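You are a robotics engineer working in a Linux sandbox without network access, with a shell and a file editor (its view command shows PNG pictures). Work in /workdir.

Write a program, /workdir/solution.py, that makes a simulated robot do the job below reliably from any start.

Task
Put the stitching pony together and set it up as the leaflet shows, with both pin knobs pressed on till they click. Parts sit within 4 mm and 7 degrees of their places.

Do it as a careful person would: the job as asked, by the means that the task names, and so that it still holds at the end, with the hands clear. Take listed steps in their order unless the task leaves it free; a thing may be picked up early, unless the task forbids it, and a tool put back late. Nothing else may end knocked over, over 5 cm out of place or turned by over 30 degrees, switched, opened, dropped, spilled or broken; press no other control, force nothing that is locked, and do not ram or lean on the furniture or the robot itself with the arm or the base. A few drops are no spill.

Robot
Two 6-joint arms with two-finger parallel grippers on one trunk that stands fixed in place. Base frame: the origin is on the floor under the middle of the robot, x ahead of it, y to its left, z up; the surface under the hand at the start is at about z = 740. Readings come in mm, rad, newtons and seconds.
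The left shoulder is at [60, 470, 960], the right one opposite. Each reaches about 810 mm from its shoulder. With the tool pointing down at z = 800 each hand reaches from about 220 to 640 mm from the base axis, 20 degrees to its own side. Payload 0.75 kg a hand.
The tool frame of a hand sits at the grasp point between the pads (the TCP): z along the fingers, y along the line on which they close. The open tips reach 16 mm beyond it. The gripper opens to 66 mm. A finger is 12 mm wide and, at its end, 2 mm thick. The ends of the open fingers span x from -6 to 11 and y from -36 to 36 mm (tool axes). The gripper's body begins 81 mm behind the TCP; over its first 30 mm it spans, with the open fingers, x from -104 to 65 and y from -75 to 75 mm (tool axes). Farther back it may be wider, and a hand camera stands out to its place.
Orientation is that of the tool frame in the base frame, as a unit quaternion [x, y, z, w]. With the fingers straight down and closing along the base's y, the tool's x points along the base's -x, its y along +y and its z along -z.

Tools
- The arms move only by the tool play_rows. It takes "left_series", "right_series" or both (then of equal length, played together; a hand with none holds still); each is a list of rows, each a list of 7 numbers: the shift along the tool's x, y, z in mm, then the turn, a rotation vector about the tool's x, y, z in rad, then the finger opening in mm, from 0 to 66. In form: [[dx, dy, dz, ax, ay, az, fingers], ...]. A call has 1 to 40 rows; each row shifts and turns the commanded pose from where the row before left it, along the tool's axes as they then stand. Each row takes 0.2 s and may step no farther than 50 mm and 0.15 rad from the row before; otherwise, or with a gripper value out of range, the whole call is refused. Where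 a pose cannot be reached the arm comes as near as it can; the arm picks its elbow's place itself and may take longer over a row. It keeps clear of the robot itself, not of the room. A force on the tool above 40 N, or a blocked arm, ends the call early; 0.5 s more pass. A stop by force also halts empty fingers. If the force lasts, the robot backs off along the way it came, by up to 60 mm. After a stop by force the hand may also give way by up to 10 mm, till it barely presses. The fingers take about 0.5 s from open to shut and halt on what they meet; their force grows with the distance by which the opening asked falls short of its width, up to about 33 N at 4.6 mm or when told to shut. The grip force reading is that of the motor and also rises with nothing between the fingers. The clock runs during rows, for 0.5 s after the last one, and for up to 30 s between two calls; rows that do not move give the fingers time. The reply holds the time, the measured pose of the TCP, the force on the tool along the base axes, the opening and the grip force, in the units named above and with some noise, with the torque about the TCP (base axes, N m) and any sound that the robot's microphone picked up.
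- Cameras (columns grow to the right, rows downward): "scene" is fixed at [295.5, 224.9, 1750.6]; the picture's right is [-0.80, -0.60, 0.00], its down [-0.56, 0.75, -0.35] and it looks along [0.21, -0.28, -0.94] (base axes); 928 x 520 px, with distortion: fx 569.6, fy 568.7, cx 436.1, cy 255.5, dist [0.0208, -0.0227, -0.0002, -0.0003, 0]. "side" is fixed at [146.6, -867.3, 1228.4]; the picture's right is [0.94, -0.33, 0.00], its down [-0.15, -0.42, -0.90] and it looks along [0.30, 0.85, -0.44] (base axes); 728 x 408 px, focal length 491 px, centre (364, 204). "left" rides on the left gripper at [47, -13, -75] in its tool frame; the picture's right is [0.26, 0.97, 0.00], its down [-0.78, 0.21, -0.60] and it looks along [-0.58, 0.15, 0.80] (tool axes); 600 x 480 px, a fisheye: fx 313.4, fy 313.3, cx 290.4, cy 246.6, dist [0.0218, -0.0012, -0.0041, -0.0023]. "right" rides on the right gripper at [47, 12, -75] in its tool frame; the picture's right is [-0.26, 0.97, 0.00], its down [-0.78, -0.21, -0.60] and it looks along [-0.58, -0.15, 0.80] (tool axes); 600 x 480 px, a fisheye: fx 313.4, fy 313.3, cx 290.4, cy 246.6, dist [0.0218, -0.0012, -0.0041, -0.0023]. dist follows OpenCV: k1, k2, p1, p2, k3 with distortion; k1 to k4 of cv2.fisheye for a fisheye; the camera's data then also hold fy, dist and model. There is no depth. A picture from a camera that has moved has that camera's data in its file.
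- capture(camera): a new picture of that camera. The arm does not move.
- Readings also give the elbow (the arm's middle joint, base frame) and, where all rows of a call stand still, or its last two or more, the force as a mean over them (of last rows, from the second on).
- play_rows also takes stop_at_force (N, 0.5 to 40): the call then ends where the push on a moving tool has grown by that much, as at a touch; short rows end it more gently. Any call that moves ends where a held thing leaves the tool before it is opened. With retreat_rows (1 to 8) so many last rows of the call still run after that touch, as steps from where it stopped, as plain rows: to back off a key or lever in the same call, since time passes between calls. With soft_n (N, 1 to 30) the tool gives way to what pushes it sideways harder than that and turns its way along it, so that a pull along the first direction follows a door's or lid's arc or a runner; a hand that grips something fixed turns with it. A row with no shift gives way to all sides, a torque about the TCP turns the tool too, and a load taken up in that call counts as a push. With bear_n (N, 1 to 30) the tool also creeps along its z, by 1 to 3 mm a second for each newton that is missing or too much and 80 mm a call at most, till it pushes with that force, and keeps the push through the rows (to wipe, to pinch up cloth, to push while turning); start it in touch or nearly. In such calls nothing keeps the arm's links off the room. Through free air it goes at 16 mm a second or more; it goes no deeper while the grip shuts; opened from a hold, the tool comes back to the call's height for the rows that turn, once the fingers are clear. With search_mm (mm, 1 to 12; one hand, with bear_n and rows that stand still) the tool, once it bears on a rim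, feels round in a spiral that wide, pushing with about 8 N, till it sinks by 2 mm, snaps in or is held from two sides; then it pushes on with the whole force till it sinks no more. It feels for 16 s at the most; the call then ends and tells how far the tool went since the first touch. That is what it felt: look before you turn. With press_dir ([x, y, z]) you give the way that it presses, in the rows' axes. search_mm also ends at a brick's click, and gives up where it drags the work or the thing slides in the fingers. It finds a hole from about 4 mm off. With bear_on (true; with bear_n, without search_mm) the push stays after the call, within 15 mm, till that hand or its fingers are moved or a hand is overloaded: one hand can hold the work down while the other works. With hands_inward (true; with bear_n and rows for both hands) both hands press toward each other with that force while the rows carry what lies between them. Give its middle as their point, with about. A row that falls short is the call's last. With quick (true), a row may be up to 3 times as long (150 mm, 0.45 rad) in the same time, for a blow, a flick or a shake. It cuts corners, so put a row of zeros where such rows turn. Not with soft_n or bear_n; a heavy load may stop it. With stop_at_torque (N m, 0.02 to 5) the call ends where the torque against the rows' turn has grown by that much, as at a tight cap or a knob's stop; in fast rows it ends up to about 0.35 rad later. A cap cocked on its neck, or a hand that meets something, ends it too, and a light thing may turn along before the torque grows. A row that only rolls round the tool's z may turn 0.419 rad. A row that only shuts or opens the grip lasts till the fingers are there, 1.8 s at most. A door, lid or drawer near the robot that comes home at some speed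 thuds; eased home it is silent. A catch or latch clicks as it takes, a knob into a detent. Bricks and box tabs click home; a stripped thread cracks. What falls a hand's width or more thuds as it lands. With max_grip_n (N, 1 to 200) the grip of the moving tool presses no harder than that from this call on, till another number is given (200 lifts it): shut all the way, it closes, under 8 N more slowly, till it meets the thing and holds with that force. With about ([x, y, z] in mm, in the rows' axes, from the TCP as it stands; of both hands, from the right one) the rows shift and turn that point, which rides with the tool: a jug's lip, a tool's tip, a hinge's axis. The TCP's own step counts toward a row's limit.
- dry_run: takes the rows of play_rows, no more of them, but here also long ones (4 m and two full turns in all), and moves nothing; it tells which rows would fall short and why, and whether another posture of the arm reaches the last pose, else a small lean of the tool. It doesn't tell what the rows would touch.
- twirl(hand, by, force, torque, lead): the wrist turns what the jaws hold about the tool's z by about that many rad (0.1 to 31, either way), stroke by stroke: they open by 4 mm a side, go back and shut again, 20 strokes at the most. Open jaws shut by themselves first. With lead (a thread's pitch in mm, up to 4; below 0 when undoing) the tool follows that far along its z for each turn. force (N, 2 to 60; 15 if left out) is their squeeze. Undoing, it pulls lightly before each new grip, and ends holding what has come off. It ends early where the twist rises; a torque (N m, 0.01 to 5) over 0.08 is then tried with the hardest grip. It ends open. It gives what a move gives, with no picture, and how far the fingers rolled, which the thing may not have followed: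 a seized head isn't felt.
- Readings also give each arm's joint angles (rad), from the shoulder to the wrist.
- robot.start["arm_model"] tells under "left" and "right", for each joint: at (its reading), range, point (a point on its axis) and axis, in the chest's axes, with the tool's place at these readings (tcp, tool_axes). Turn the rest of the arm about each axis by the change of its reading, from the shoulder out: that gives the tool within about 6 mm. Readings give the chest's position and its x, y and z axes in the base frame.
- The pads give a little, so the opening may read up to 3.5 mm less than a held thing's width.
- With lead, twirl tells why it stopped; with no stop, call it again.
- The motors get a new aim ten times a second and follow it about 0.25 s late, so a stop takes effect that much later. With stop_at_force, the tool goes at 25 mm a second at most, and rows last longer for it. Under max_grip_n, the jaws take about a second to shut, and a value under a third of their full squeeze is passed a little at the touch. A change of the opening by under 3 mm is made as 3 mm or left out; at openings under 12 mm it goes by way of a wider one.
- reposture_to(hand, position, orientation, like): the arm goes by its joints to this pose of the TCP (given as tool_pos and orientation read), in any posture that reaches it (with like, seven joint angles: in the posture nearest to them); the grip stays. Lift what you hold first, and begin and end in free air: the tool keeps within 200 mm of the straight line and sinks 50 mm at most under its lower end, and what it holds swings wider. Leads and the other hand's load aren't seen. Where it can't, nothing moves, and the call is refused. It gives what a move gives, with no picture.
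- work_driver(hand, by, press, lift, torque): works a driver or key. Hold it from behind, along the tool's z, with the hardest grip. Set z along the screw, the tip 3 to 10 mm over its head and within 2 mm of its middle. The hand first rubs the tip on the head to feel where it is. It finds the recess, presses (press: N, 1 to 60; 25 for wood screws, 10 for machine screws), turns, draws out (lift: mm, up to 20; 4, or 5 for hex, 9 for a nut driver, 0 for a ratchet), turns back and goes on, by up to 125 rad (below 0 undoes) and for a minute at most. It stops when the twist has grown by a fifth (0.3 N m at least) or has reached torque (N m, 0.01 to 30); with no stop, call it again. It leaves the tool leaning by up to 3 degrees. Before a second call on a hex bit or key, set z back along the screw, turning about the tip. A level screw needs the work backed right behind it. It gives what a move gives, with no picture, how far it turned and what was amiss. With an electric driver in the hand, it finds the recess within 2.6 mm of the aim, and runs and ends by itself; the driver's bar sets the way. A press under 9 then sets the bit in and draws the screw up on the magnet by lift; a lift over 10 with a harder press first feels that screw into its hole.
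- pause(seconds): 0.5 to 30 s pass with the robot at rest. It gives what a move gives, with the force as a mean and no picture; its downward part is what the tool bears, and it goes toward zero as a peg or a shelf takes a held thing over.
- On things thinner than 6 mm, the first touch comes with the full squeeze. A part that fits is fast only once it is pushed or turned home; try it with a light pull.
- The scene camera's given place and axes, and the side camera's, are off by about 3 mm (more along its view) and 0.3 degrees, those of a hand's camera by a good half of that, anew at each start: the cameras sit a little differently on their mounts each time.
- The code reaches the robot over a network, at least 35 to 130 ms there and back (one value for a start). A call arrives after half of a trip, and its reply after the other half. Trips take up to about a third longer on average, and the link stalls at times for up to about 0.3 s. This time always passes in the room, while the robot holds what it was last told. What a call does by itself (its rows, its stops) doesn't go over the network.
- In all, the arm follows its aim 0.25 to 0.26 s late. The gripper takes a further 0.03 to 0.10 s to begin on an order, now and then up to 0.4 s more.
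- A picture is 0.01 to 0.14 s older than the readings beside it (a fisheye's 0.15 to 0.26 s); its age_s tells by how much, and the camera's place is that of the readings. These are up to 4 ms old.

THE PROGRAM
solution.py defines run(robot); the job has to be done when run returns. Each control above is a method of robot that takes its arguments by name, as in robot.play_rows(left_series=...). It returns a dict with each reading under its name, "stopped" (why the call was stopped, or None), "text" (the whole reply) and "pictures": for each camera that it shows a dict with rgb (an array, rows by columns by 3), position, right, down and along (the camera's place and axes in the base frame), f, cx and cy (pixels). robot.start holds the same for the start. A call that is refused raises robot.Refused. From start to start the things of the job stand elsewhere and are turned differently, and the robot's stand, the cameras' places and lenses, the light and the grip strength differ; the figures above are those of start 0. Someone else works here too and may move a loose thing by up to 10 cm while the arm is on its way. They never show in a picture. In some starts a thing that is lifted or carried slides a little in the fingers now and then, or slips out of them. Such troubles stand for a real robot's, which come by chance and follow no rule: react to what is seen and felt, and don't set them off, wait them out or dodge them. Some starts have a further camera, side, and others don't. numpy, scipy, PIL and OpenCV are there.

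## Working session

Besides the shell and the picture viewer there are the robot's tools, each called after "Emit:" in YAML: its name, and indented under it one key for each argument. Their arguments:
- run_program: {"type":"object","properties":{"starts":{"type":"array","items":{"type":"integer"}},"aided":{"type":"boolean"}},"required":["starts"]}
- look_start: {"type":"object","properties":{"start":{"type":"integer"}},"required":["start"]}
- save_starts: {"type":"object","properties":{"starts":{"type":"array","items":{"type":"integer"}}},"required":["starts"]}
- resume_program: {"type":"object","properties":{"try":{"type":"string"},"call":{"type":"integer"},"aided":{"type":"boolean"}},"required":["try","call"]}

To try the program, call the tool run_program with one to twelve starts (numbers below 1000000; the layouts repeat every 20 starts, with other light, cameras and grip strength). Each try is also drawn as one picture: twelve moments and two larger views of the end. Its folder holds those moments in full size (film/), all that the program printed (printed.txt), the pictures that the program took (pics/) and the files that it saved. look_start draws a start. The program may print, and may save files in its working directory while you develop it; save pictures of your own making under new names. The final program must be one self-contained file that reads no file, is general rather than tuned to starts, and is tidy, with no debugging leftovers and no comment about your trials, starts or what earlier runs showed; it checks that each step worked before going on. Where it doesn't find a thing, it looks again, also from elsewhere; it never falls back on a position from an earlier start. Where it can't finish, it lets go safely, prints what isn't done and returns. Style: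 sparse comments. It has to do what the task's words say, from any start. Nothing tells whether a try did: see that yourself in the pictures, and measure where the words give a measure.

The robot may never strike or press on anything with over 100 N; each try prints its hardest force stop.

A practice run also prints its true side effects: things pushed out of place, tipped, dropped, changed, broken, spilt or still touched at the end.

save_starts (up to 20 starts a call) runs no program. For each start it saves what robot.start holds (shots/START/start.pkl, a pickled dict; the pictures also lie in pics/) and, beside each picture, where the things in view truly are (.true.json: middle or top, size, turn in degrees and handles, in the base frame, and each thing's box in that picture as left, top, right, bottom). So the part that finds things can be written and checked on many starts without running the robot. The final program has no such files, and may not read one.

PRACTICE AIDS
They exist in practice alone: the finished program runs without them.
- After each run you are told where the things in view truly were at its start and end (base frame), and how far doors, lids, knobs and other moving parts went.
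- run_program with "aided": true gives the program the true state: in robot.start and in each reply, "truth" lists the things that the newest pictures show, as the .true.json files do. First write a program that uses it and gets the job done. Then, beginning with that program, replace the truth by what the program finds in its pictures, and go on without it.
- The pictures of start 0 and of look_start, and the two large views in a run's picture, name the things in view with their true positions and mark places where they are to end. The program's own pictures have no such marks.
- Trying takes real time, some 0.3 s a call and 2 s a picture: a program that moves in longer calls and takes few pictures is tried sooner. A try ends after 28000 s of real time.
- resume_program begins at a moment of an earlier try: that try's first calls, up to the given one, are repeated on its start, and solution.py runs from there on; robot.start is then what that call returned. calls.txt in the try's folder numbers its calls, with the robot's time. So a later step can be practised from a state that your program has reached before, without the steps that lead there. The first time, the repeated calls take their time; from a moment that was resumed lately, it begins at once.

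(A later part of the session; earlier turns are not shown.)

```bash
cd /workdir; cat src/b_parts.py src/h_arm.py
```

```text
# ---------------------------------------------------------------- the kit

WALNUT, BEECH, RED, BLACK, STEEL, CREAM, BLUE, GOLD, ORANGE, YELLOW, GREEN, BENCH = range(12)

# Clouds of (r, b, g) = log of (red/green, blue/green, green) against the bench: mean, spread, slopes r:g, b:g, b:r.
COLOURS = {
    WALNUT: [((.32, -.23, -1.14), (.07, .04, .24), (-.01, .00, -.88)),
             ((.27, -.15, -.53), (.04, .03, .13), (-.10, -.01, -.84))],
    BEECH: [((.27, -.37, -.50), (.05, .05, .25), (-.05, -.02, -1.11)),
            ((.22, -.30, .07), (.03, .04, .10), (-.07, .02, -.68)),
            ((.12, -.26, .09), (.07, .04, .09), (-.02, .00, -.31))],
    RED: [((.79, -.12, -1.48), (.12, .04, .19), (-.07, .03, -.23)),
          ((.77, -.08, -.80), (.09, .03, .12), (-.41, .01, -.27))],
    BLACK: [((.05, -.03, -1.44), (.04, .04, .22), (-.07, .02, -.35)),
            ((.02, .01, -.80), (.03, .03, .23), (-.05, .02, -.37))],
    CREAM: [((.00, -.04, .31), (.05, .04, .10), (.10, -.19, -.83))],
    BLUE: [((-.22, .34, -1.15), (.08, .04, .15), (.03, -.09, -.68))],
    GOLD: [((.27, -.91, -.63), (.03, .16, .14), (.06, -.09, -4.04))],
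    ORANGE: [((.62, -.48, -.84), (.07, .06, .18), (.10, -.07, -1.58)),
             ((.49, -.38, -.24), (.10, .09, .13), (-.41, .19, -.77))],
    YELLOW: [((.19, -.64, -.41), (.03, .06, .21), (-.03, -.14, -1.25)),
             ((.06, -.45, .25), (.08, .07, .10), (.00, -.16, -1.40))],
    GREEN: [((-.19, -.19, -.73), (.06, .06, .28), (.07, .06, .49)),
            ((-.21, -.16, -.19), (.04, .03, .09), (.01, .00, .33))],
    BENCH: [((.01, -.01, -.48), (.06, .04, .23), (.06, -.06, -.88)),
            ((.00, .00, -.04), (.02, .02, .11), (.01, -.02, -.19))],
}


def about(middle, width):
    return middle - width / 2, middle + width / 2


def grid(x, y, z):
    return np.array(list(itertools.product(np.atleast_1d(x), np.atleast_1d(y), np.atleast_1d(z))), float)


class Kind:
    """A sort of thing: its shape, the half turns that leave it the same, and pinches as (axis, width, middles)."""

    def __init__(self, name, shape, halves=(), pinches=(), turned=False, leans=False):
        self.name, self.shape, self.pinches, self.turned, self.leans = name, shape, pinches, turned, leans
        self.fixture = not pinches
        turns = [np.eye(3)] + [rot(axis * np.pi) for axis in halves]
        self.alike = np.array([self.about_middle(R) for R in turns])
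        if turned:
            self.alike = np.array([S @ pose(R=rz(a)) for S in self.alike for a in np.arange(24) * np.pi / 12])
        self.mats = np.unique(shape.face_mat)
        self.rests = []
        for T in [pose(-shape.centre * [1, 1, 0])] + shape.rests():
            if all((S[:3, :3] @ T[2, :3]) @ U[2, :3] < .985 for U in self.rests for S in self.alike):
                self.rests.append(T)

    def about_middle(self, R):
        return pose(self.shape.middle - R @ self.shape.middle, R)

    def apart(self, A, B):
        """Distance and angle between two poses, allowing for the symmetries."""
        D = inv(A) @ B @ self.alike
        cosine = D[:, 2, 2] if self.turned else (np.trace(D[:, :3, :3], axis1=1, axis2=2) - 1) / 2
        return norm(apply(A, self.shape.middle) - apply(B, self.shape.middle)), np.arccos(np.clip(cosine.max(), -1, 1))


def jaw_section(*corners):
    return Piece([(x, y, z) for x, z in corners for y in span(43.8)], BEECH)


def bar_handle():
    outline = [(31.5, 16.8)] + [(75.5 + 12 * np.sin(a), 4.8 + 12 * np.cos(a)) for a in np.linspace(0, np.pi / 2, 6)]
    return Piece([(x, side * y, z) for x, y in outline for side in (1, -1) for z in (.1, 13.9)], BEECH)


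def reel(name, thread):
    shape = Shape(cylinder(19, 0, 3, CREAM), cylinder(17.8, 3, 46, thread), cylinder(19, 46, 49, CREAM),
                  cylinder(5.5, 0, 49))
    return Kind(name, shape, [EX], [(EY, 37, grid(0, 0, (24.5, 33)))], turned=True)


BASE = Kind('base', Shape(
    box(320, 110, (1.5, 23.8), WALNUT), box(91.4, 71.7, (23.8, 41.6), WALNUT), box(15.5, 31.5, (28.5, 41.6)),
    *[box(about(x, 17.5), 45.5, (13.5, 41.6)) for x in (-24, 24)],
    *[cylinder(7.6, 7.5, 23.8, at=(-128, y)) for y in (-28, 28)],
    cylinder(9.7, 7.5, 23.8, at=(126, 27)), box(about(126, 35.7), about(-26, 23.7), (16.6, 23.8))))
BASE_BY_MORTISES = Kind('base', BASE.shape, [], [(EX, 30.5, grid(0, (-10, 0, 10), (33, 37)))])
SPACER = Kind('spacer', Shape(
    box(31, 43.8, (12, 81.8), WALNUT), box(13.6, 29.7, (.2, 12), WALNUT), box(31, 22, about(48, 16.1))),
    [EZ], [(EY, 43.8, grid((-7, 0, 7), 0, (30, 48, 68))), (EX, 31, grid(0, (-10, 0, 10), (26, 69)))], leans=True)
JAW = Kind('jaw', Shape(
    jaw_section((-8, .6), (8, .6), (8, 112), (-8, 112)), jaw_section((8, 112), (-8, 112), (9, 142), (19.7, 142)),
    jaw_section((9, 142), (19.7, 142), (9, 167.3), (19.7, 167.3)), box(16, 21.9, about(64, 16))),
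    [], [(EY, 43.8, np.vstack([grid(0, 0, (20, 45, 65, 85, 105)), [(7, 0, 127), (14.3, 0, 150)]])),
         (EX, 16, grid(0, (-12, 0, 12), (20, 42, 86, 102))), (EX, 10.7, grid(14.3, (-12, 0, 12), 155))], leans=True)
COVER = Kind('cover', Shape(box(18, 50.5, (0, 22.6), RED), box(12.6, 45.6, (0, 19.3))),
             [EZ], [(EY, 50.5, np.vstack([grid(0, 0, 12), grid((-4, 0, 4), 0, 17)])), (EX, 18, grid(0, (-14, 0, 14), (12, 18)))])
BAR = Kind('draw bar', Shape(
    bar_handle(), stack([(-87.5, 13.7, about(7, 8.4)), (-80.9, 19.8, (0, 14)), (31.5, 19.8, (0, 14))], BEECH, axis=0),
    box((-63.8, -44.3), 9, (0, 14))),
    [EX], [(EY, 33.6, grid((42, 56, 70), 0, 7)), (EY, 19.8, grid((-25, 0, 20), 0, 7)),
           (EZ, 13.8, grid((45, 72), (-8, 0, 8), 7))])
WASHER = Kind('washer', Shape(box(11.8, 39.6, (0, 33.6), BLACK), box(11.8, 22.4, about(16.8, 16.3))),
              [EX, EY, EZ], [(EY, 39.6, grid((-2, 0), 0, (16.8, 24))), (EX, 11.8, grid(0, (-10, 0, 10), 29)),
                             (EZ, 33.6, grid(0, (0, 10), 16.8))])
WEDGE = Kind('wedge', Shape(box(16.8, 19.6, (30.2, 55.6), WALNUT), stack([(0, 9, 8), (30.2, 17.2, 8)], WALNUT)),
             [EZ], [(EY, 19.6, grid(0, 0, (41, 47))), (EX, 16.8, grid(0, 0, (41, 47)))])
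PIN = Kind('reel pin', Shape(cylinder(7, 0, 16, STEEL), lathe([(16, 4.95), (75.8, 4.95), (77.3, 3.45)], STEEL)),
           [], [(EY, 9.9, grid(0, 0, (36, 50, 64)))], turned=True)
BLUE_REEL, GOLD_REEL = reel('blue reel', BLUE), reel('gold reel', GOLD)
KNOB = Kind('knob', Shape(lathe([(0, 10.45), (12.7, 10.45), (16.4, 8.3), (18, 2)], BLACK), cylinder(5.2, 0, 11)),
            [], [(EY, 20.9, grid(0, 0, (8, 11)))], turned=True)
NEEDLE_CASE = Kind('needle case', Shape(lathe([(0, 8.9), (59.8, 8.9), (62, 7.5)], ORANGE)),
                   [], [(EY, 17.8, grid(0, 0, (34, 48)))], turned=True)
WAX = Kind('beeswax', Shape(box(33.5, 21.5, (0, 23.4), YELLOW)),
           [EX, EY, EZ], [(EY, 21.5, grid(0, 0, (12, 17))), (EX, 33.5, grid(0, 0, (12, 17))),
                          (EZ, 23.4, grid(0, (0, 5), 11.7))])
RACK = Kind('rack', Shape(box(230, 71.7, (0, 24), GREEN),
                          *[box(about(x, w), 18.3, (7, 24)) for x, w in ((78, 46.3), (0, 46.3), (-78, 32.3))]))
TRAY = Kind('pin tray', Shape(box(190, 52, (0, 24), GREEN), box(about(72, 15.3), 9.7, (7, 24)),
                              *[cylinder(r, 7, 24, at=(x, 0)) for x, r in ((-72, 8), (-26, 8), (22, 10))]))
TRAY_PINS = (pose((-72, 0, 7)), pose((-26, 0, 7)))
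UNKNOWN = Shape(cylinder(90, 0, 120, BLACK), step=8)
LEAFLET = Kind('leaflet', Shape(stack([(3, (0, 4), 420), (263, (147, 151), 420)], CREAM), step=4))


class Seat:
    """Where a part goes in its holder; it comes in over the travel against out, and is guided by its host."""

    def __init__(self, holder, kind, T, travel, host=None, out=EZ, straddle=0., shorts=()):
        self.holder, self.kind, self.T, self.travel, self.host, self.out = holder, kind, T, travel, host, unit(out)
        self.straddle, self.shorts = straddle, shorts
        self.thing, self.clicked, self.troubles, self.mends = None, kind is not KNOB, 0, 0

    @property
    def outward(self):
        return self.holder.pose[:3, :3] @ self.out

    @property
    def guide(self):
        return self.host.thing if self.host and self.host.thing else self.holder

    def place(self, s=0.):
        """The part's pose in the room when it still has s to go."""
        T = shifted(self.T, self.out * s)
        return self.guide.pose @ (T if self.guide is self.holder else inv(self.host.T) @ T)

    def gauge(self, T):
        """How far a part at T has to go, how far it is off to the side, and by what angle."""
        d = apply(T, self.kind.shape.middle) - apply(self.place(), self.kind.shape.middle)
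        return d @ self.outward, norm(np.cross(d, self.outward)), self.kind.apart(self.place(), T)[1]


def leaflet_steps(base):
    seat = functools.partial(Seat, base)
    jaws = [seat(JAW, pose((-24, 0, 13.6)), 28), seat(JAW, pose((24, 0, 13.6), rz(np.pi)), 28)]
    bar = seat(BAR, pose((.8, 0, 70)), 119, out=EX, shorts=(20, 45, 70))
    pins = [seat(PIN, pose((-128, y, 8)), 16) for y in (28, -28)]
    return [[seat(SPACER, pose((0, 0, 29.6)), 12)], jaws,
            [seat(COVER, jaw.T @ pose((14.4, 0, 148.2)), 20, jaw) for jaw in jaws], [bar],
            [seat(WASHER, pose((-38.2, 0, 60.2)), 55, bar, -EX, 31, (15, 30))],
            [seat(WEDGE, pose((-54, 0, 53.6)), 30, bar, (-.05, 0, 1))], pins,
            [seat(kind, pin.T @ pose(EZ * 16.3), 61, pin, straddle=22) for kind, pin in zip((BLUE_REEL, GOLD_REEL), pins)],
            [seat(KNOB, pin.T @ pose(EZ * 67.6), 10, pin) for pin in pins],
            [seat(NEEDLE_CASE, pose((126, 27, 7.5)), 16.5), seat(WAX, pose((126, -26, 16.6)), 7.5)]]


def rack_seats(rack):
    return [Seat(rack, JAW, pose((x, 0, 6.4), rz(a * DEG)), 17) for x in (0, 78) for a in (90, -90)]
# ---------------------------------------------------------------- moving the arms

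class Trouble(Exception):
    """A step did not go as planned."""


def softness(q):
    """How far gravity draws each joint from its aim, and how far friction lets it trail."""
    _, fore, tool = links(q)
    outward = np.stack([np.cos(q[..., 0]), np.sin(q[..., 0]), 0 * q[..., 0]], -1)
    elbow, arm, hand = ((v * outward).sum(-1) for v in (fore[..., :3, 3], fore[..., :3, 2], tool[..., :3, 2]))
    shoulder_load, elbow_load = .0012 * elbow + .195 * arm + .035 * hand, .195 * arm + .035 * hand
    roll_load = .2 * np.cross(tool[..., :3, 2], fore[..., :3, 2])[..., 2]
    pitch_load = .2 * (fore[..., :3, :3] @ spin(2, q[..., 3]) @ spin(1, q[..., 4]))[..., 2, 0] * -1
    none = 0 * elbow
    sag = np.stack([none, 48 * shoulder_load, 40 * elbow_load, 50 * roll_load, 27 * pitch_load + 1.5, none], -1)
    drag = np.stack([none + 2.2, 4 + 25 * np.abs(shoulder_load), 4 + 20 * np.abs(elbow_load), none + 3, none + 3.3, none + 2.8], -1)
    return sag / 1000, drag / 1000


class Arm:
    def __init__(self, rig, hand):
        self.rig, self.hand, self.limb = rig, hand, rig.scene.limbs[hand]
        self.sign = np.array([-1, 1, 1, -1, 1, -1]) if hand == 'left' else np.ones(6)
        self.opening, self.aim, self.held, self.hold, self.goal = OPEN, None, None, 0., None
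        self.way, self.learnt = np.zeros(6), np.zeros((2, 6))

    @property
    def q(self):
        return self.limb.joints.q

    @property
    def tool(self):
        return self.limb.tool.pose

    def read(self, reply):
        """The angle readings are coarse; the tool's position reading sharpens them."""
        q = np.delete(reply[self.hand + '_joint angles'], 2) * self.sign
        T = pose(reply[self.hand + '_tool_pos'] - self.limb.origin,
                 Rotation.from_quat(reply[self.hand + '_orientation']).as_matrix())
        weight = np.repeat([1 / .05, 1 / .0008], 3)
        A = tool_jacobian(q) * weight[:, None]
        q = q + np.linalg.solve(A.T @ A + np.eye(6) / .0006 ** 2, A.T @ (between(links(q)[2], T) * weight))
        self.limb.read(q, reply[self.hand + '_gripper_width'])
        self.force = np.array(reply[self.hand + '_contact_force'])

    def holds(self):
        return self.held and self.limb.width > self.hold * .6 - 1

    def lag(self, q, way):
        sag, drag = softness(q)
        return sag - way * drag + (1 - way) / 2 * self.learnt[0] + (1 + way) / 2 * self.learnt[1]

    def learn(self, moved, rate):
        miss = self.q - self.aim - self.lag(self.q, self.way)
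        for row, side in zip(self.learnt, (self.way < -.9, self.way > .9)):
            row[:] = np.clip(row + rate * miss * (moved & side), -.01, .01)

    def synchronise(self):
        """Makes the commanded pose a known one again."""
        self.aim, self.way = self.q - self.lag(self.q, 0.), np.zeros(6)
        T = links(self.aim)[2]
        try:
            self.rig.take(self.rig.robot.reposture_to(
                hand=self.hand, position=(T[:3, 3] + self.limb.origin).tolist(),
                orientation=Rotation.from_matrix(T[:3, :3]).as_quat().tolist(),
                like=np.insert(self.aim * self.sign, 2, 0).tolist()))
        except self.rig.robot.Refused:
            pass

    def play(self, aims, still=0, **options):
        """One row for each of the aims, or more where they lie far apart."""
        fine = [self.aim]
        for aim in aims:
            d = between(*links([fine[-1], aim])[2])
            fine += list(np.linspace(fine[-1], aim, int(max(norm(d[:3]) / 46, norm(d[3:]) / .14)) + 2)[1:])
        fine += fine[-1:] * still
        for first in range(0, len(fine) - 1, 40):
            Ts = links(fine[first:first + 41])[2]
            rows = [[*between(A, B).tolist(), float(self.opening)] for A, B in zip(Ts, Ts[1:])]
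            reply = self.rig.take(self.rig.robot.play_rows(**{self.hand + '_series': rows}, **options))
            self.aim, self.rig.stirred = fine[first:first + 41][-1], still < 2
            if reply['stopped']:
                self.aim = self.q.copy()
                self.synchronise()
                raise Trouble(reply['stopped'])
            if 'out of reach' in reply['text']:
                self.aim = self.q - self.lag(self.q, self.way)
                self.synchronise()
                raise Trouble('the %s arm was held back' % self.hand)

    def grip(self, opening, **options):
        self.opening = opening
        self.play([], 2, **options)

    def follow(self, postures, still=0):
        """Passes through the postures, aiming beyond each by what gravity and friction will take."""
        ways = []
        for step in np.diff([self.q, *postures], axis=0):
            self.way = np.clip(self.way + step / .002, -1, 1)
            ways.append(self.way)
        self.play(postures - self.lag(np.array(postures), np.array(ways)), still)

    def travel(self, corners, pace=1., still=2):
        """Along straight lines in joint space, easing in and out."""
        corners = np.array([self.q, *corners])
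        fine = np.vstack([np.linspace(a, b, 30, endpoint=False) for a, b in zip(corners, corners[1:])] + [corners[-1]])
        Ts = links(fine)[2]
        turn = np.arccos(np.clip(((Ts[1:, :3, :3] * Ts[:-1, :3, :3]).sum((1, 2)) - 1) / 2, -1, 1))
        effort = np.max([norm(np.diff(Ts[:, :3, 3], axis=0)) / 42, turn / .13, np.abs(np.diff(fine, axis=0)).max(1) / .2], 0)
        way = np.r_[0, np.cumsum(effort + 1e-9)] / pace
        count = int(np.ceil(way[-1] + 1.6))
        speed = np.minimum(np.minimum(np.arange(1, count + 1), np.arange(count, 0, -1) - .4) / 1.8, 1)
        marks = np.cumsum(speed) / speed.sum() * way[-1]
        self.follow(np.array([np.interp(marks, way, column) for column in fine.T]).T, still)
        self.learn(np.abs(corners[-1] - corners[-2]) > .03, .3)
        note('travel', self.hand, 'miss', (self.q - corners[-1]) * 1000)

    def posture(self, T):
        """The joints for a tool pose, by way of what the pictures have told about the arm as it stands."""
        return self.limb.posture(T @ inv(self.limb.tool.T))

    def glide(self, T, stride=8., still=0):
        """Moves the tool along a straight line."""
        d = between(self.tool, T)
        count = int(max(norm(d[:3]), 150 * norm(d[3:])) / stride) + 1
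        postures = np.array([self.posture(blend(self.tool, T, (k + 1) / count)) for k in range(count)])
        if slack(postures).min() < -.06 or np.abs(np.diff([self.q, *postures], axis=0)).max() > .5:
            raise Trouble('the %s arm does not reach' % self.hand)
        self.follow(postures, still)

    def press(self, T, point, force):
        """Leans with a force on what a point of the tool touches when the tool is at T."""
        q, f = self.posture(T), T[:3, :3].T @ force
        torque = tool_jacobian(q).T @ np.r_[f, np.cross(point, f)]
        self.way = np.clip(torque / 500, -1, 1)
        self.play(np.linspace(self.aim, q - self.lag(q, self.way) + COMPLIANCE * torque, 4)[1:], 1)

    def miss(self, T, point):
        """How far a point of the tool is from where it would be at T."""
        return apply(self.tool, point) - apply(T, point)

    def settle(self, T, point=TIP, within=.6, axis=None, tries=6):
        """Edges the tool to T until a point of it is there; along the axis, less care is needed."""
        for k in range(tries + 1):
            miss = self.miss(T, point)
            if axis is not None:
                miss = miss - .6 * axis * (axis @ miss)
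            note('  settle', k, self.miss(T, point), angle(inv(T) @ self.tool) / DEG, (self.q - self.posture(T)) * 1000)
            if k == tries or norm(miss) < within + .06 * k and angle(inv(T) @ self.tool) < 1.2 * DEG:
                return norm(miss)
            q = self.posture(T)
            gap = q - self.q
            move = np.abs(gap) > np.where(gap * self.way > 0, .0005, [.0008, .0008, .001, .004, .002, .008])
            self.way = np.where(move, np.sign(gap), self.way)
            self.play([np.where(move, q - self.lag(q, self.way), self.aim)])
            self.learn(move, .6)


class Rig:
    """The robot, with the estimate of the scene that its readings and pictures feed."""

    def __init__(self, robot):
        self.robot, start = robot, robot.start
        chest = np.round(start['chest position'])
        self.scene = Scene({hand: chest + start['arm_model'][hand]['point'][1] for hand in HANDS})
        self.arms = {hand: Arm(self, hand) for hand in HANDS}
        self.fixed_cameras = [name for name in start['pictures'] if name not in HANDS]
        self.clicked, self.stirred = False, False
        self.take(start)

    def take(self, reply):
        for arm in self.arms.values():
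            arm.read(reply)
        self.clicked |= bool(re.search('heard:.*(snap|click)', reply.get('text') or ''))
        return reply

    def shoot(self, name):
        if self.stirred:
            self.stirred = False
            self.take(self.robot.pause(seconds=.5))
        return Shot(self.scene, name, self.robot.capture(camera=name)['pictures'][name])

    def other(self, arm):
        return self.arms[HANDS[arm.hand == HANDS[0]]]
```

```bash
cd /workdir/dev; cat build.py wrap.py L.sh ed.py show.py t13.py; python3 build.py; ls -la ../solution.py
```

```text
"""build.py [final] [key=value ...]"""
import glob,sys,json,re
def source(): return '\n\n'.join(open(f).read().rstrip('\n')+'\n' for f in sorted(glob.glob('/workdir/src/[a-z]_*.py')))
if __name__=='__main__':
    s=source()
    if 'final' in sys.argv: s=re.sub(r'(?m)^ *note\(.*\n','',s)
    else:
        s='import os; os.environ["OMP_NUM_THREADS"]=os.environ["OPENBLAS_NUM_THREADS"]="1"\n'+s+''.join(open('/workdir/dev/'+a[4:]).read() for a in sys.argv if a.startswith('exp='))+open('/workdir/dev/wrap.py').read()
        json.dump({k:(int(v) if v.isdigit() else v) for k,v in (a.split('=') for a in sys.argv[1:])},open('/workdir/dev/cfg.json','w'))
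    compile(s,'solution.py','exec'); open('/workdir/solution.py','w').write(s)
# ---- dev wrapper
import pickle as _pk, time as _time, json as _json, os as _os, traceback as _tb
np.set_printoptions(suppress=True, precision=2, linewidth=220, floatmode='fixed')
_S = dict(calls=0, pics=0, t=0.)
def _f(x):
    if isinstance(x, (float, np.floating)): return '%.2f' % x
    if isinstance(x, np.ndarray): return '[' + ' '.join('%.1f' % v for v in x.ravel()) + ']'
    if isinstance(x, (tuple, list)): return '(' + ' '.join(map(_f, x)) + ')'
    return str(x).replace('\n', '|')
_KINDS = {k: v for k, v in globals().items() if isinstance(v, Kind)}
_FIX = {**_KINDS, **{k + '.shape': v.shape for k, v in _KINDS.items()}, 'PALM': PALM, 'UNK': UNKNOWN, 'UL': UPPER_LINK, 'FL': FORE_LINK, 'F1': FINGER_SHADOWS[1], 'F2': FINGER_SHADOWS[-1]}
_FIX.update({'class.' + k: v for k, v in list(globals().items()) if isinstance(v, type) and v.__module__ == Kind.__module__})
class _P(_pk.Pickler):
    ids = {id(v): k for k, v in _FIX.items()}
    def persistent_id(self, o): return 'robot' if isinstance(o, _Robot) else self.ids.get(id(o))
class _U(_pk.Unpickler):
    def persistent_load(self, k): return _S.get('robot') if k == 'robot' else _FIX[k]
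def note(*a):
    if isinstance(a[0], np.ndarray): return
    if isinstance(a[0], Shot):
        s = a[0]; s.refresh()
        with open('shots.pkl', 'ab') as f: _P(f).dump(dict(n=s.number, call=_S['calls'], name=s.name, pose=s.pose, bodies=s.world.bodies(), blockers=s.blockers))
        return
    with open('log.txt', 'a') as f: f.write('%d/%d %s\n' % (_S['calls'], _S['pics'], ' '.join(map(_f, a))))
class _Robot:
    def __init__(self, r): self.r, self.start, self.Refused = r, r.start, r.Refused
    def __getattr__(self, name):
        def call(**k):
            _S['calls'] += 1
            out = getattr(self.r, name)(**k)
            if name == 'capture':
                _S['pics'] += 1
                p = dict(out['pictures'][k['camera']]); ok, buf = cv2.imencode('.png', p.pop('rgb'), [cv2.IMWRITE_PNG_COMPRESSION, 1])
                _os.makedirs('my', exist_ok=True); _pk.dump((p, buf), open('my/%d.pkl' % _S['pics'], 'wb'))
            else:
                _S['t'] = out.get('t', _S['t'])
                odd = [l for l in out['text'].split('\n') if not l.startswith(('t:', 'left_', 'right_', 'chest', 'left joints', 'right joints', 'stopped'))]
                if odd or out['stopped']: note('  TEXT', out['stopped'], odd)
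            return out
        return call
_shoot = Rig.shoot
def _shoot2(self, name):
    s = _shoot(self, name); s.number = _S['pics']; return s
Rig.shoot = _shoot2
_advance = Job.advance
def _advance2(self):
    if not any(a.held for a in self.arms.values()):
        with open('snap%d.pkl' % _S['calls'], 'wb') as f: _P(f).dump((self, {k: _S[k] for k in ('calls', 'pics')}))
    note('== advance', 'cpu', _time.process_time(), 't', _S['t'])
    if _S['calls'] > _CFG.get('calls', 3000): return False
    if _CFG.get('seats') is not None and sum(t.seat is not None for t in self.scene.parts) >= _CFG['seats']: return False
    return _advance(self)
Job.advance = _advance2
_run = run
def run(robot):
    global _CFG, Job
    cv2.setNumThreads(1)
    _CFG = _json.load(open('/workdir/dev/cfg.json'))
    _S['robot'] = robot = _Robot(robot)
    if _CFG.get('resume'):
        job, st = _U(open(_CFG['resume'], 'rb')).load(); _S.update(st)
        job.take(robot.start); Job = lambda r: job
    import builtins; builtins.print = lambda *a: note('PRINT', *a)
    try: _run(robot)
    except Exception: note('CRASH', _tb.format_exc()[-1500:])
    note('== end', 'cpu', _time.process_time(), 't', _S['t'])
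#!/bin/bash
# L.sh run : the main events of a log
grep -hE "PLAN|SEATED|TROUBLE|CRASH|MEND|MISSING|HINT|FOUND|TOUR|TEXT|PRINT|== end|FINAL|STAGE|SLID|SHOVE|VET|DRAG|BASE" /workdir/runs/$1/log.txt | cut -c1-${2:-170}
def sub(f,a,b,n=1):
    f='/workdir/src/'+f if not f.startswith('/') else f
    s=open(f).read(); assert s.count(a)>=1,(f,a); assert n==0 or s.count(a)==1,('many',f,a); open(f,'w').write(s.replace(a,b))
def cut(f,a,b,new):
    f='/workdir/src/'+f
    s=open(f).read(); i=s.index(a); j=s.index(b,i+1) if b else len(s); open(f,'w').write(s[:i]+new+s[j:])
"""show.py run n[:cx,cy,half] ... -> v/a.png"""
from sv import *
import sys
run=glob.glob('/workdir/runs/'+sys.argv[1]+'*')[0]; R=records(run); ims=[]
for a in sys.argv[2:]:
    raw=a.endswith('r'); a=a.rstrip('r'); n,_,box=a.partition(':'); n=int(n); d=R.get(n); v=View('x',picture(run,n))
    k=1. if not box else 300/int(box.split(',')[2])
    if d: v.pose,v.blockers=d['pose'],d['blockers']
    im=draw(v,d['bodies'] if d and not raw else [],k)
    if box:
        cx,cy,h=map(int,box.split(',')); x0,y0=max(int((cx-h)*k),0),max(int((cy-.8*h)*k),0); im=im[y0:y0+480,x0:x0+600].copy()
    cv2.putText(im,str(n),(5,20),0,.7,(0,255,255),2); ims.append(im)
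sheet(ims,min(len(ims),3),'/workdir/v/a.png',(600,480) if len(ims)>1 else None)
"""offline dry executive: t13.py S..."""
from sv import *
import sys
class Dry(Job):
    def __init__(self,s):
        self.scene=W=world(s); W.things=W.things[:21]; self.steps=leaflet_steps(W.base); self.seats=[x for st in self.steps for x in st]
        self.vetted={}; self.base_stood,self.base_suits=W.base.middle,False; self.out=[]; self.surveyed=self.inspected=True; self.arms={h:Arm(self,h) for h in HANDS}
        for h,l in W.limbs.items(): l.read(PARK[h],OPEN)
    def glance(self): pass
    def inspect(self): pass
    def confirm(self,thing,*a,**k): return True
    def fetch(self,th,hop):
        if th is self.scene.base: th.put(shifted(th.T,hop.start.way)); self.out.append(f'DRAG({hop.hand} {hop.start.way.round()})'); return
        st=hop.end; th.put(st.T); th.T=st.T; final=st.seat and st.seat.holder is self.scene.base
        if final: th.seat,st.seat.thing,st.seat.clicked=st.seat,th,True
        self.out.append(th.kind.name[:3]+hop.hand[0].upper()+(f'{hop.cost-HOP:.0f}' if final else 'k' if st.seat else '~')+(f's{st.short}' if st.short else ''))
    def shove(self,seat):
        th,out=seat.thing,seat.outward; left=seat.gauge(th.pose)[0]; room=Room(self.scene,[th])
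        c=min(touches(th,room,a.limb,foremost(th,out)[None],-out,seat.straddle,[pose(out*16),pose(),pose(-out*left)])[1] for a in self.arms.values())
        self.out.append(f'shove{c:.0f}'); th.T=seat.place()
    def slide(self,arm,th,T,opening,step):
        th.put(planar(step,th.middle)@th.pose); th.slides+=1; self.out.append(f'SLIDE({th.kind.name} {(step*[1,1,57.3]).round()})')
    def drag(self,arm,T,step):
        b=self.scene.base; b.put(planar(step,b.middle)@b.pose); self.out.append(f'DRAG({(step*[1,1,57.3]).round()})')
    def dry(self):
        for _ in range(70):
            try:
                if not self.advance(): break
            except Trouble as e:
                self.out.append(f'FAIL({e})'); seat=self.current; th=[p for p in self.scene.parts if not p.seat and p.kind is seat.kind][0]
                th.put(seat.place()); th.seat,seat.thing,seat.clicked=seat,th,True
if __name__=='__main__':
  for s in map(int,sys.argv[1:]):
    job=Dry(s); t=time.time(); job.dry(); print(s,round(time.time()-t),' '.join(job.out),flush=True)
-rw-r--r-- 1 agent agent 139831 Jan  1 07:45 ../solution.py
```

Emit:
run_program:
  starts: [1,2,4,10]

```text
start 1: the program ran to its end; ended at 534 s after 366 calls; force stops 0; side effects: none; picture: runs/022_start1/film.png
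truly, at the start (base frame, mm): stitching pony base middle [485.0, 5.0, 761.0], turned -90.0 degrees; spacer block middle [273.0, 44.0, 781.0], turned -3.0 degrees; pony jaw middle [257.0, 176.0, 754.0], turned 90.0 degrees; leather jaw cover middle [615.0, -276.0, 751.0], turned 101.0 degrees; pony jaw middle [663.0, 229.0, 749.0], turned -118.0 degrees; leather jaw cover middle [586.0, -133.0, 751.0], turned -119.0 degrees; draw bar middle [301.0, -147.0, 747.0], turned -75.0 degrees; leather washer middle [583.0, 32.0, 757.0], turned -40.0 degrees; wedge middle [392.0, 155.0, 768.0], turned 68.0 degrees; reel pin middle [330.0, 162.0, 785.0], turned -90.0 degrees; thread reel middle [576.0, -351.0, 764.0], turned -3.0 degrees; reel pin middle [330.0, 116.0, 785.0], turned -90.0 degrees; thread reel middle [536.0, -242.0, 764.0], turned 95.0 degrees; needle case middle [282.0, 298.0, 771.0], turned -78.0 degrees; beeswax block middle [392.0, 111.0, 752.0], turned 177.0 degrees; pin knob middle [517.0, -294.0, 749.0], turned 77.0 degrees
truly, at the end (base frame, mm): stitching pony base middle [485.0, 5.0, 761.0], turned -90.0 degrees; spacer block middle [485.0, 5.0, 811.0], turned 90.0 degrees; pony jaw middle [485.0, -13.0, 838.0], turned -90.0 degrees; leather jaw cover middle [615.0, -276.0, 751.0], turned 101.0 degrees; pony jaw middle [694.0, 274.0, 749.0], turned -122.0 degrees; leather jaw cover middle [586.0, -133.0, 751.0], turned -119.0 degrees; draw bar middle [301.0, -147.0, 747.0], turned -75.0 degrees; leather washer middle [364.0, -53.0, 757.0], turned -83.0 degrees; wedge middle [392.0, 155.0, 768.0], turned 68.0 degrees; reel pin middle [330.0, 162.0, 785.0], turned -90.0 degrees; thread reel middle [576.0, -351.0, 764.0], turned -3.0 degrees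; reel pin middle [330.0, 116.0, 785.0], turned -90.0 degrees; thread reel middle [536.0, -242.0, 764.0], turned 95.0 degrees; needle case middle [282.0, 298.0, 771.0], turned -78.0 degrees; beeswax block middle [392.0, 111.0, 752.0], turned 177.0 degrees; pin knob middle [517.0, -294.0, 749.0], turned 77.0 degrees

start 2: the program ran to its end; ended at 117 s after 38 calls; force stops 0; side effects: none; picture: runs/022_start2/film.png
truly, at the start (base frame, mm): stitching pony base middle [542.0, 8.0, 761.0], turned -89.0 degrees; spacer block middle [549.0, 401.0, 755.0], turned -166.0 degrees; pony jaw middle [361.0, 327.0, 754.0], turned 113.0 degrees; leather jaw cover middle [582.0, -357.0, 751.0], turned -42.0 degrees; pony jaw middle [690.0, 343.0, 754.0], turned -1.0 degrees; leather jaw cover middle [662.0, -198.0, 751.0], turned 93.0 degrees; draw bar middle [362.0, -133.0, 747.0], turned -94.0 degrees; leather washer middle [312.0, 55.0, 757.0], turned 134.0 degrees; wedge middle [350.0, -10.0, 768.0], turned -4.0 degrees; reel pin middle [380.0, 212.0, 785.0], turned -90.0 degrees; thread reel middle [442.0, -204.0, 764.0], turned 96.0 degrees; reel pin middle [380.0, 166.0, 785.0], turned -90.0 degrees; thread reel middle [568.0, -231.0, 764.0], turned -111.0 degrees; needle case middle [292.0, -132.0, 771.0], turned -150.0 degrees; beeswax block middle [311.0, -55.0, 752.0], turned -86.0 degrees; pin knob middle [443.0, 53.0, 749.0], turned 149.0 degrees
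truly, at the end (base frame, mm): stitching pony base middle [542.0, 8.0, 761.0], turned -89.0 degrees; spacer block middle [549.0, 401.0, 755.0], turned -166.0 degrees; pony jaw middle [361.0, 327.0, 754.0], turned 113.0 degrees; leather jaw cover middle [582.0, -357.0, 751.0], turned -42.0 degrees; pony jaw middle [690.0, 343.0, 754.0], turned -1.0 degrees; leather jaw cover middle [662.0, -198.0, 751.0], turned 93.0 degrees; draw bar middle [362.0, -133.0, 747.0], turned -94.0 degrees; leather washer middle [312.0, 55.0, 757.0], turned 134.0 degrees; wedge middle [350.0, -10.0, 768.0], turned -4.0 degrees; reel pin middle [380.0, 212.0, 785.0], turned -90.0 degrees; thread reel middle [442.0, -204.0, 764.0], turned 96.0 degrees; reel pin middle [380.0, 166.0, 785.0], turned -90.0 degrees; thread reel middle [568.0, -231.0, 764.0], turned -111.0 degrees; needle case middle [292.0, -132.0, 771.0], turned -150.0 degrees; beeswax block middle [311.0, -55.0, 752.0], turned -86.0 degrees; pin knob middle [443.0, 53.0, 749.0], turned 149.0 degrees

start 4: the program ran to its end; ended at 6796 s after 3026 calls; force stops 0; side effects: none; picture: runs/022_start4/film.png
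truly, at the start (base frame, mm): stitching pony base middle [514.0, 79.0, 761.0], turned -90.0 degrees; spacer block middle [555.0, 367.0, 781.0], turned -112.0 degrees; pony jaw middle [364.0, 334.0, 754.0], turned 58.0 degrees; leather jaw cover middle [520.0, -235.0, 751.0], turned 39.0 degrees; pony jaw middle [608.0, 311.0, 831.0], turned -90.0 degrees; leather jaw cover middle [604.0, -114.0, 751.0], turned -84.0 degrees; draw bar middle [370.0, -80.0, 747.0], turned -79.0 degrees; leather washer middle [505.0, -138.0, 757.0], turned -150.0 degrees; wedge middle [302.0, 132.0, 768.0], turned 146.0 degrees; reel pin middle [362.0, 206.0, 785.0], turned -88.0 degrees; thread reel middle [667.0, -188.0, 764.0], turned -91.0 degrees; reel pin middle [364.0, 160.0, 785.0], turned -88.0 degrees; thread reel middle [597.0, -214.0, 764.0], turned 128.0 degrees; needle case middle [426.0, 185.0, 771.0], turned -162.0 degrees; beeswax block middle [724.0, -178.0, 752.0], turned 130.0 degrees; pin knob middle [300.0, -31.0, 749.0], turned -28.0 degrees
truly, at the end (base frame, mm): stitching pony base middle [601.0, 54.0, 761.0], turned -147.0 degrees; spacer block middle [601.0, 54.0, 811.0], turned -147.0 degrees; pony jaw middle [616.0, 64.0, 838.0], turned 33.0 degrees; leather jaw cover middle [593.0, 49.0, 913.0], turned -147.0 degrees; pony jaw middle [586.0, 45.0, 838.0], turned -147.0 degrees; leather jaw cover middle [610.0, 60.0, 913.0], turned -147.0 degrees; draw bar middle [599.0, 53.0, 817.0], turned -148.0 degrees; leather washer middle [633.0, 75.0, 817.0], turned -148.0 degrees; wedge middle [648.0, 84.0, 841.0], turned -150.0 degrees; reel pin middle [362.0, 206.0, 785.0], turned -88.0 degrees; thread reel middle [667.0, -188.0, 764.0], turned -91.0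 degrees; reel pin middle [364.0, 160.0, 785.0], turned -88.0 degrees; thread reel middle [597.0, -214.0, 764.0], turned 128.0 degrees; needle case middle [426.0, 185.0, 771.0], turned -162.0 degrees; beeswax block middle [724.0, -178.0, 752.0], turned 130.0 degrees; pin knob middle [300.0, -31.0, 749.0], turned -28.0 degrees

start 10: the program ran to its end; ended at 672 s after 484 calls; force stops 0; side effects: none; picture: runs/022_start10/film.png
truly, at the start (base frame, mm): stitching pony base middle [600.0, 55.0, 761.0], turned 85.0 degrees; spacer block middle [362.0, 341.0, 781.0], turned 69.0 degrees; pony jaw middle [765.0, 346.0, 754.0], turned 65.0 degrees; leather jaw cover middle [599.0, -156.0, 751.0], turned -3.0 degrees; pony jaw middle [543.0, 394.0, 749.0], turned -168.0 degrees; leather jaw cover middle [323.0, -174.0, 751.0], turned 170.0 degrees; draw bar middle [384.0, -183.0, 747.0], turned -88.0 degrees; leather washer middle [472.0, 180.0, 757.0], turned -1.0 degrees; wedge middle [467.0, -244.0, 768.0], turned -51.0 degrees; reel pin middle [372.0, 252.0, 785.0], turned -93.0 degrees; thread reel middle [638.0, -279.0, 764.0], turned -158.0 degrees; reel pin middle [370.0, 207.0, 785.0], turned -93.0 degrees; thread reel middle [456.0, -66.0, 764.0], turned -113.0 degrees; needle case middle [351.0, -59.0, 771.0], turned 120.0 degrees; beeswax block middle [394.0, 15.0, 752.0], turned -36.0 degrees; pin knob middle [500.0, -201.0, 749.0], turned -76.0 degrees
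truly, at the end (base frame, mm): stitching pony base middle [566.0, 64.0, 761.0], turned 85.0 degrees; spacer block middle [566.0, 63.0, 811.0], turned -95.0 degrees; pony jaw middle [746.0, 355.0, 754.0], turned 48.0 degrees; leather jaw cover middle [599.0, -156.0, 751.0], turned -3.0 degrees; pony jaw middle [567.0, 82.0, 838.0], turned 85.0 degrees; leather jaw cover middle [323.0, -174.0, 751.0], turned 170.0 degrees; draw bar middle [384.0, -183.0, 747.0], turned -88.0 degrees; leather washer middle [472.0, 180.0, 757.0], turned -1.0 degrees; wedge middle [467.0, -244.0, 768.0], turned -51.0 degrees; reel pin middle [372.0, 252.0, 785.0], turned -93.0 degrees; thread reel middle [638.0, -279.0, 764.0], turned -158.0 degrees; reel pin middle [370.0, 207.0, 785.0], turned -93.0 degrees; thread reel middle [456.0, -66.0, 764.0], turned -113.0 degrees; needle case middle [351.0, -59.0, 771.0], turned 120.0 degrees; beeswax block middle [394.0, 15.0, 752.0], turned -36.0 degrees; pin knob middle [500.0, -201.0, 749.0], turned -76.0 degrees
```

```bash
cd /workdir/dev; for s in 1 2 10; do echo "--- $s"; ./L.sh 022_start$s 220; done
```

```text
--- 1
34/16   BASE (0.02 0.55 0.65 1.08 1.08 0.61 0.56 0.49 0.01 0.01 0.00 0.00 0.77 0.77 0.01 0.80)
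34/16   VET jaw [661.4 227.0 749.0] inf inf
36/17 SLIDE jaw [661.6 227.1 748.9] [34.6 20.0 -40.0] 3.16 [0.4 -0.2 -0.9] 44.00
50/19   SLID True [-0.3 -50.6 -5.2 -39.3 -0.1 3.2]
52/21   VET jaw [672.6 240.8 748.8] inf inf
54/22 SLIDE jaw [672.2 240.9 748.9] [17.3 10.0 -40.0] 2.75 [0.4 -0.0 -0.9] 44.00
68/24   SLID True [0.9 -41.6 10.1 -38.4 -0.1 3.3]
70/26   VET jaw [677.9 257.8 748.8] inf inf
72/27 SLIDE jaw [677.8 257.9 748.8] [10.0 17.3 -40.0] 2.76 [0.3 -0.2 -1.0] 44.00
86/29   SLID True [0.4 -66.3 4.8 -39.8 -0.1 3.4]
88/31   VET jaw [678.0 258.6 749.0] inf inf
90/32 SLIDE jaw [677.9 258.6 749.0] [10.0 17.3 -40.0] 2.60 [0.3 -0.2 -0.9] 44.00
104/34   SLID True [0.5 -64.6 3.9 -39.4 0.0 3.3]
106/36   VET jaw [677.3 260.2 748.8] inf inf
108/37 SLIDE jaw [677.0 260.2 748.9] [10.0 17.3 -40.0] 2.71 [0.3 -0.2 -0.9] 44.00
122/39   SLID True [1.7 -58.3 19.0 -39.0 -0.1 3.3]
124/41   VET jaw [688.9 272.5 748.9] inf inf
126/42 SLIDE jaw [688.9 272.6 748.9] [0.0 0.0 -40.0] 3.98 [0.6 0.0 -0.8] 44.00
139/44   SLID True [1.7 -54.3 19.8 -39.7 -0.0 3.4]
141/46   VET jaw [689.4 272.2 748.9] inf inf
143/47 SLIDE jaw [689.5 272.2 748.9] [0.0 0.0 -40.0] 2.83 [0.3 -0.1 -0.9] 44.00
160/49   SLID True [1.9 -53.9 20.2 -39.9 -0.1 3.4]
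162/51   VET jaw [689.9 272.6 748.9] inf inf
164/52 SLIDE jaw [689.8 272.6 748.9] [0.0 0.0 -40.0] 2.68 [0.3 -0.0 -0.9] 44.00
180/54   SLID True [1.8 -54.8 21.6 -39.4 -0.0 3.3]
182/56   VET jaw [692.5 272.1 749.0] inf inf
182/56   VET washer [580.8 30.4 756.8] 0.74 inf
182/56 STAGE washer (left left) 12.42 [359.0 -53.6 740.0]
211/67 PLAN spacer (left) 4.04 grasp [-3.9 0.0 49.6] [0.4 0.0 -0.9] 43.80 0
251/83   SEATED spacer (True True) [-0.0 0.8 1.5] [0.5 -1.5 -0.0 -1.1 -0.1 1.0]
253/85 PLAN jaw (left) 5.03 grasp [17.8 0.0 133.0] [-1.0 0.0 -0.3] 43.80 0
325/109   SEATED jaw (True True) [0.4 0.3 0.4] [0.5 -0.2 0.4 -0.2 -0.2 -0.3]
327/111 TROUBLE no way to place the jaw
332/113 TROUBLE no way to place the jaw
337/115 TROUBLE no way to place the jaw
342/117 TROUBLE no way to place the jaw
347/119 TROUBLE no way to place the jaw
352/121 TROUBLE no way to place the jaw
357/123 TROUBLE no way to place the jaw
362/125 TROUBLE no way to place the jaw
366/125 PRINT Not done: jaw, cover, cover, draw bar, washer, wedge, reel pin, reel pin, blue reel, gold reel, knob, knob, needle case, beeswax
366/125 == end cpu 94.56 t 533.70
--- 2
34/16   BASE (0.18 0.71 0.81 1.08 1.08 0.65 0.64 0.49 0.31 0.01 0.06 0.00 0.82 0.77 0.07 0.80)
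34/16 PLAN spacer (left) 4.25 grasp [-11.2 0.0 67.4] [0.8 -0.0 -0.6] 43.80 0
38/18 CRASH Traceback (most recent call last):|  File "solution.py", line 2768, in run|    try: _run(robot)|         ~~~~^^^^^^^|  File "solution.py", line 2704, in run|    Job(robot).work()|    ~~~~~~~~~~~~~~~^^|  File 
38/18 == end cpu 50.67 t 117.20
--- 10
34/16   BASE (0.16 30 2.27 30 2.15 1.88 2.59 30 0.31 0.62 0.03 0.74 0.78 0.78 0.03 30)
34/16   BASE ((-115.41 [-42.0 0.0 0.0]) (-114.07 [-36.4 21.0 0.0]) (-84.35 [-21.0 36.4 0.0]) (-54.33 [0.0 42.0 0.0]) (0 [21.0 36.4 0.0]) (0 [36.4 -21.0 0.0]) (0 [36.4 21.0 0.0]) (0 [42.0 0.0 0.0]))
34/16 DRAG [-42.0 0.0 0.0] -115.41
61/25 MISSING blue reel (0.19 nan)
64/26   BASE (0.09 1.71 0.73 1.46 1.08 0.71 1.47 0.91 0.31 0.35 0.03 0.15 0.78 0.78 0.01 1.79)
64/26   VET jaw [767.1 347.5 753.9] inf inf
67/27 SLIDE jaw [766.3 347.1 753.8] [-20.0 34.6 -40.0] 4.35 [0.7 -0.0 -0.7] 44.00
84/30   SLID True [0.1 15.0 9.8 37.3 0.0 -0.0]
86/32   VET jaw [763.7 349.5 753.9] inf inf
88/33 SLIDE jaw [764.0 349.5 753.9] [-20.0 34.6 -40.0] 8.51 [0.7 0.1 -0.7] 44.00
111/37   SLID False [0.0 0.0 -0.0 0.0 -0.0 -0.1]
116/41 HINT jaw True 0.89 [764.4 349.5 753.9]
121/43 FOUND jaw True 0.85 [764.2 349.0 753.9] [1.0 0.0 0.0]
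121/43   VET jaw [764.2 349.0 753.9] inf inf
123/44 SLIDE jaw [763.9 348.9 753.8] [-20.0 34.6 -40.0] 13.72 [0.7 -0.1 -0.7] 44.00
130/45 TROUBLE the left arm does not reach
134/47   VET jaw [764.3 348.9 753.8] inf inf
136/48 SLIDE jaw [764.5 349.1 753.7] [-32.5 56.3 -20.0] 4.38 [0.7 -0.4 -0.7] 44.00
154/52   SLID False [0.1 0.0 0.0 -0.0 0.1 -0.0]
159/56 HINT jaw True 0.88 [764.8 349.2 753.9]
164/58 FOUND jaw True 0.85 [764.7 348.7 753.9] [1.0 -0.0 0.0]
164/58   VET jaw [764.7 348.7 753.9] inf inf
166/59 SLIDE jaw [764.5 348.6 753.8] [17.3 10.0 -40.0] 4.99 [0.7 0.2 -0.7] 44.00
182/62   SLID True [-0.2 48.3 37.8 39.3 0.0 0.0]
184/64   VET jaw [764.8 349.1 753.8] inf inf
186/65 SLIDE jaw [764.7 349.1 753.8] [-20.0 34.6 -40.0] 4.29 [0.7 0.0 -0.8] 44.00
205/67   SLID True [-0.0 14.2 7.4 36.7 -0.1 0.1]
207/69   VET jaw [762.2 351.1 753.7] inf inf
209/70 SLIDE jaw [762.3 351.2 753.7] [-20.0 34.6 -20.0] 3.14 [0.7 0.0 -0.8] 44.00
226/72   SLID True [-0.0 -9.5 6.0 17.4 0.0 -0.1]
228/74   VET jaw [758.0 354.9 753.7] inf inf
230/75 SLIDE jaw [757.9 354.9 753.8] [-20.0 34.6 -20.0] 2.34 [0.5 -0.4 -0.8] 44.00
245/77   SLID True [0.2 -11.9 4.3 17.9 -0.1 0.0]
247/79   VET jaw [755.8 356.1 753.9] inf inf
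249/80 SLIDE jaw [756.0 356.2 753.8] [-20.0 34.6 -20.0] 4.98 [0.5 -0.4 -0.7] 44.00
261/82   SLID True [-0.1 -13.2 7.5 15.8 0.0 0.0]
263/84   VET jaw [747.9 356.6 753.8] inf inf
263/84 PLAN spacer (left) 4.16 grasp [0.0 -4.1 70.1] [0.0 0.5 -0.9] 31.00 0
382/120   SEATED spacer (True True) [0.2 0.7 0.8] [1.1 0.4 0.2 0.4 -0.5 -0.4]
384/122 PLAN jaw (left) 5.30 grasp [-3.8 0.0 133.0] [1.0 0.0 -0.3] 43.80 0
443/142   SEATED jaw (True True) [0.4 1.1 0.5] [-1.2 1.2 0.5 0.2 0.5 -0.0]
445/144 TROUBLE no way to place the jaw
450/146 TROUBLE no way to place the jaw
455/148 TROUBLE no way to place the jaw
460/150 TROUBLE no way to place the jaw
465/152 TROUBLE no way to place the jaw
470/154 TROUBLE no way to place the jaw
475/156 TROUBLE no way to place the jaw
480/158 TROUBLE no way to place the jaw
484/158 PRINT Not done: jaw, cover, cover, draw bar, washer, wedge, reel pin, reel pin, blue reel, gold reel, knob, knob, needle case, beeswax
484/158 == end cpu 91.60 t 672.10
```

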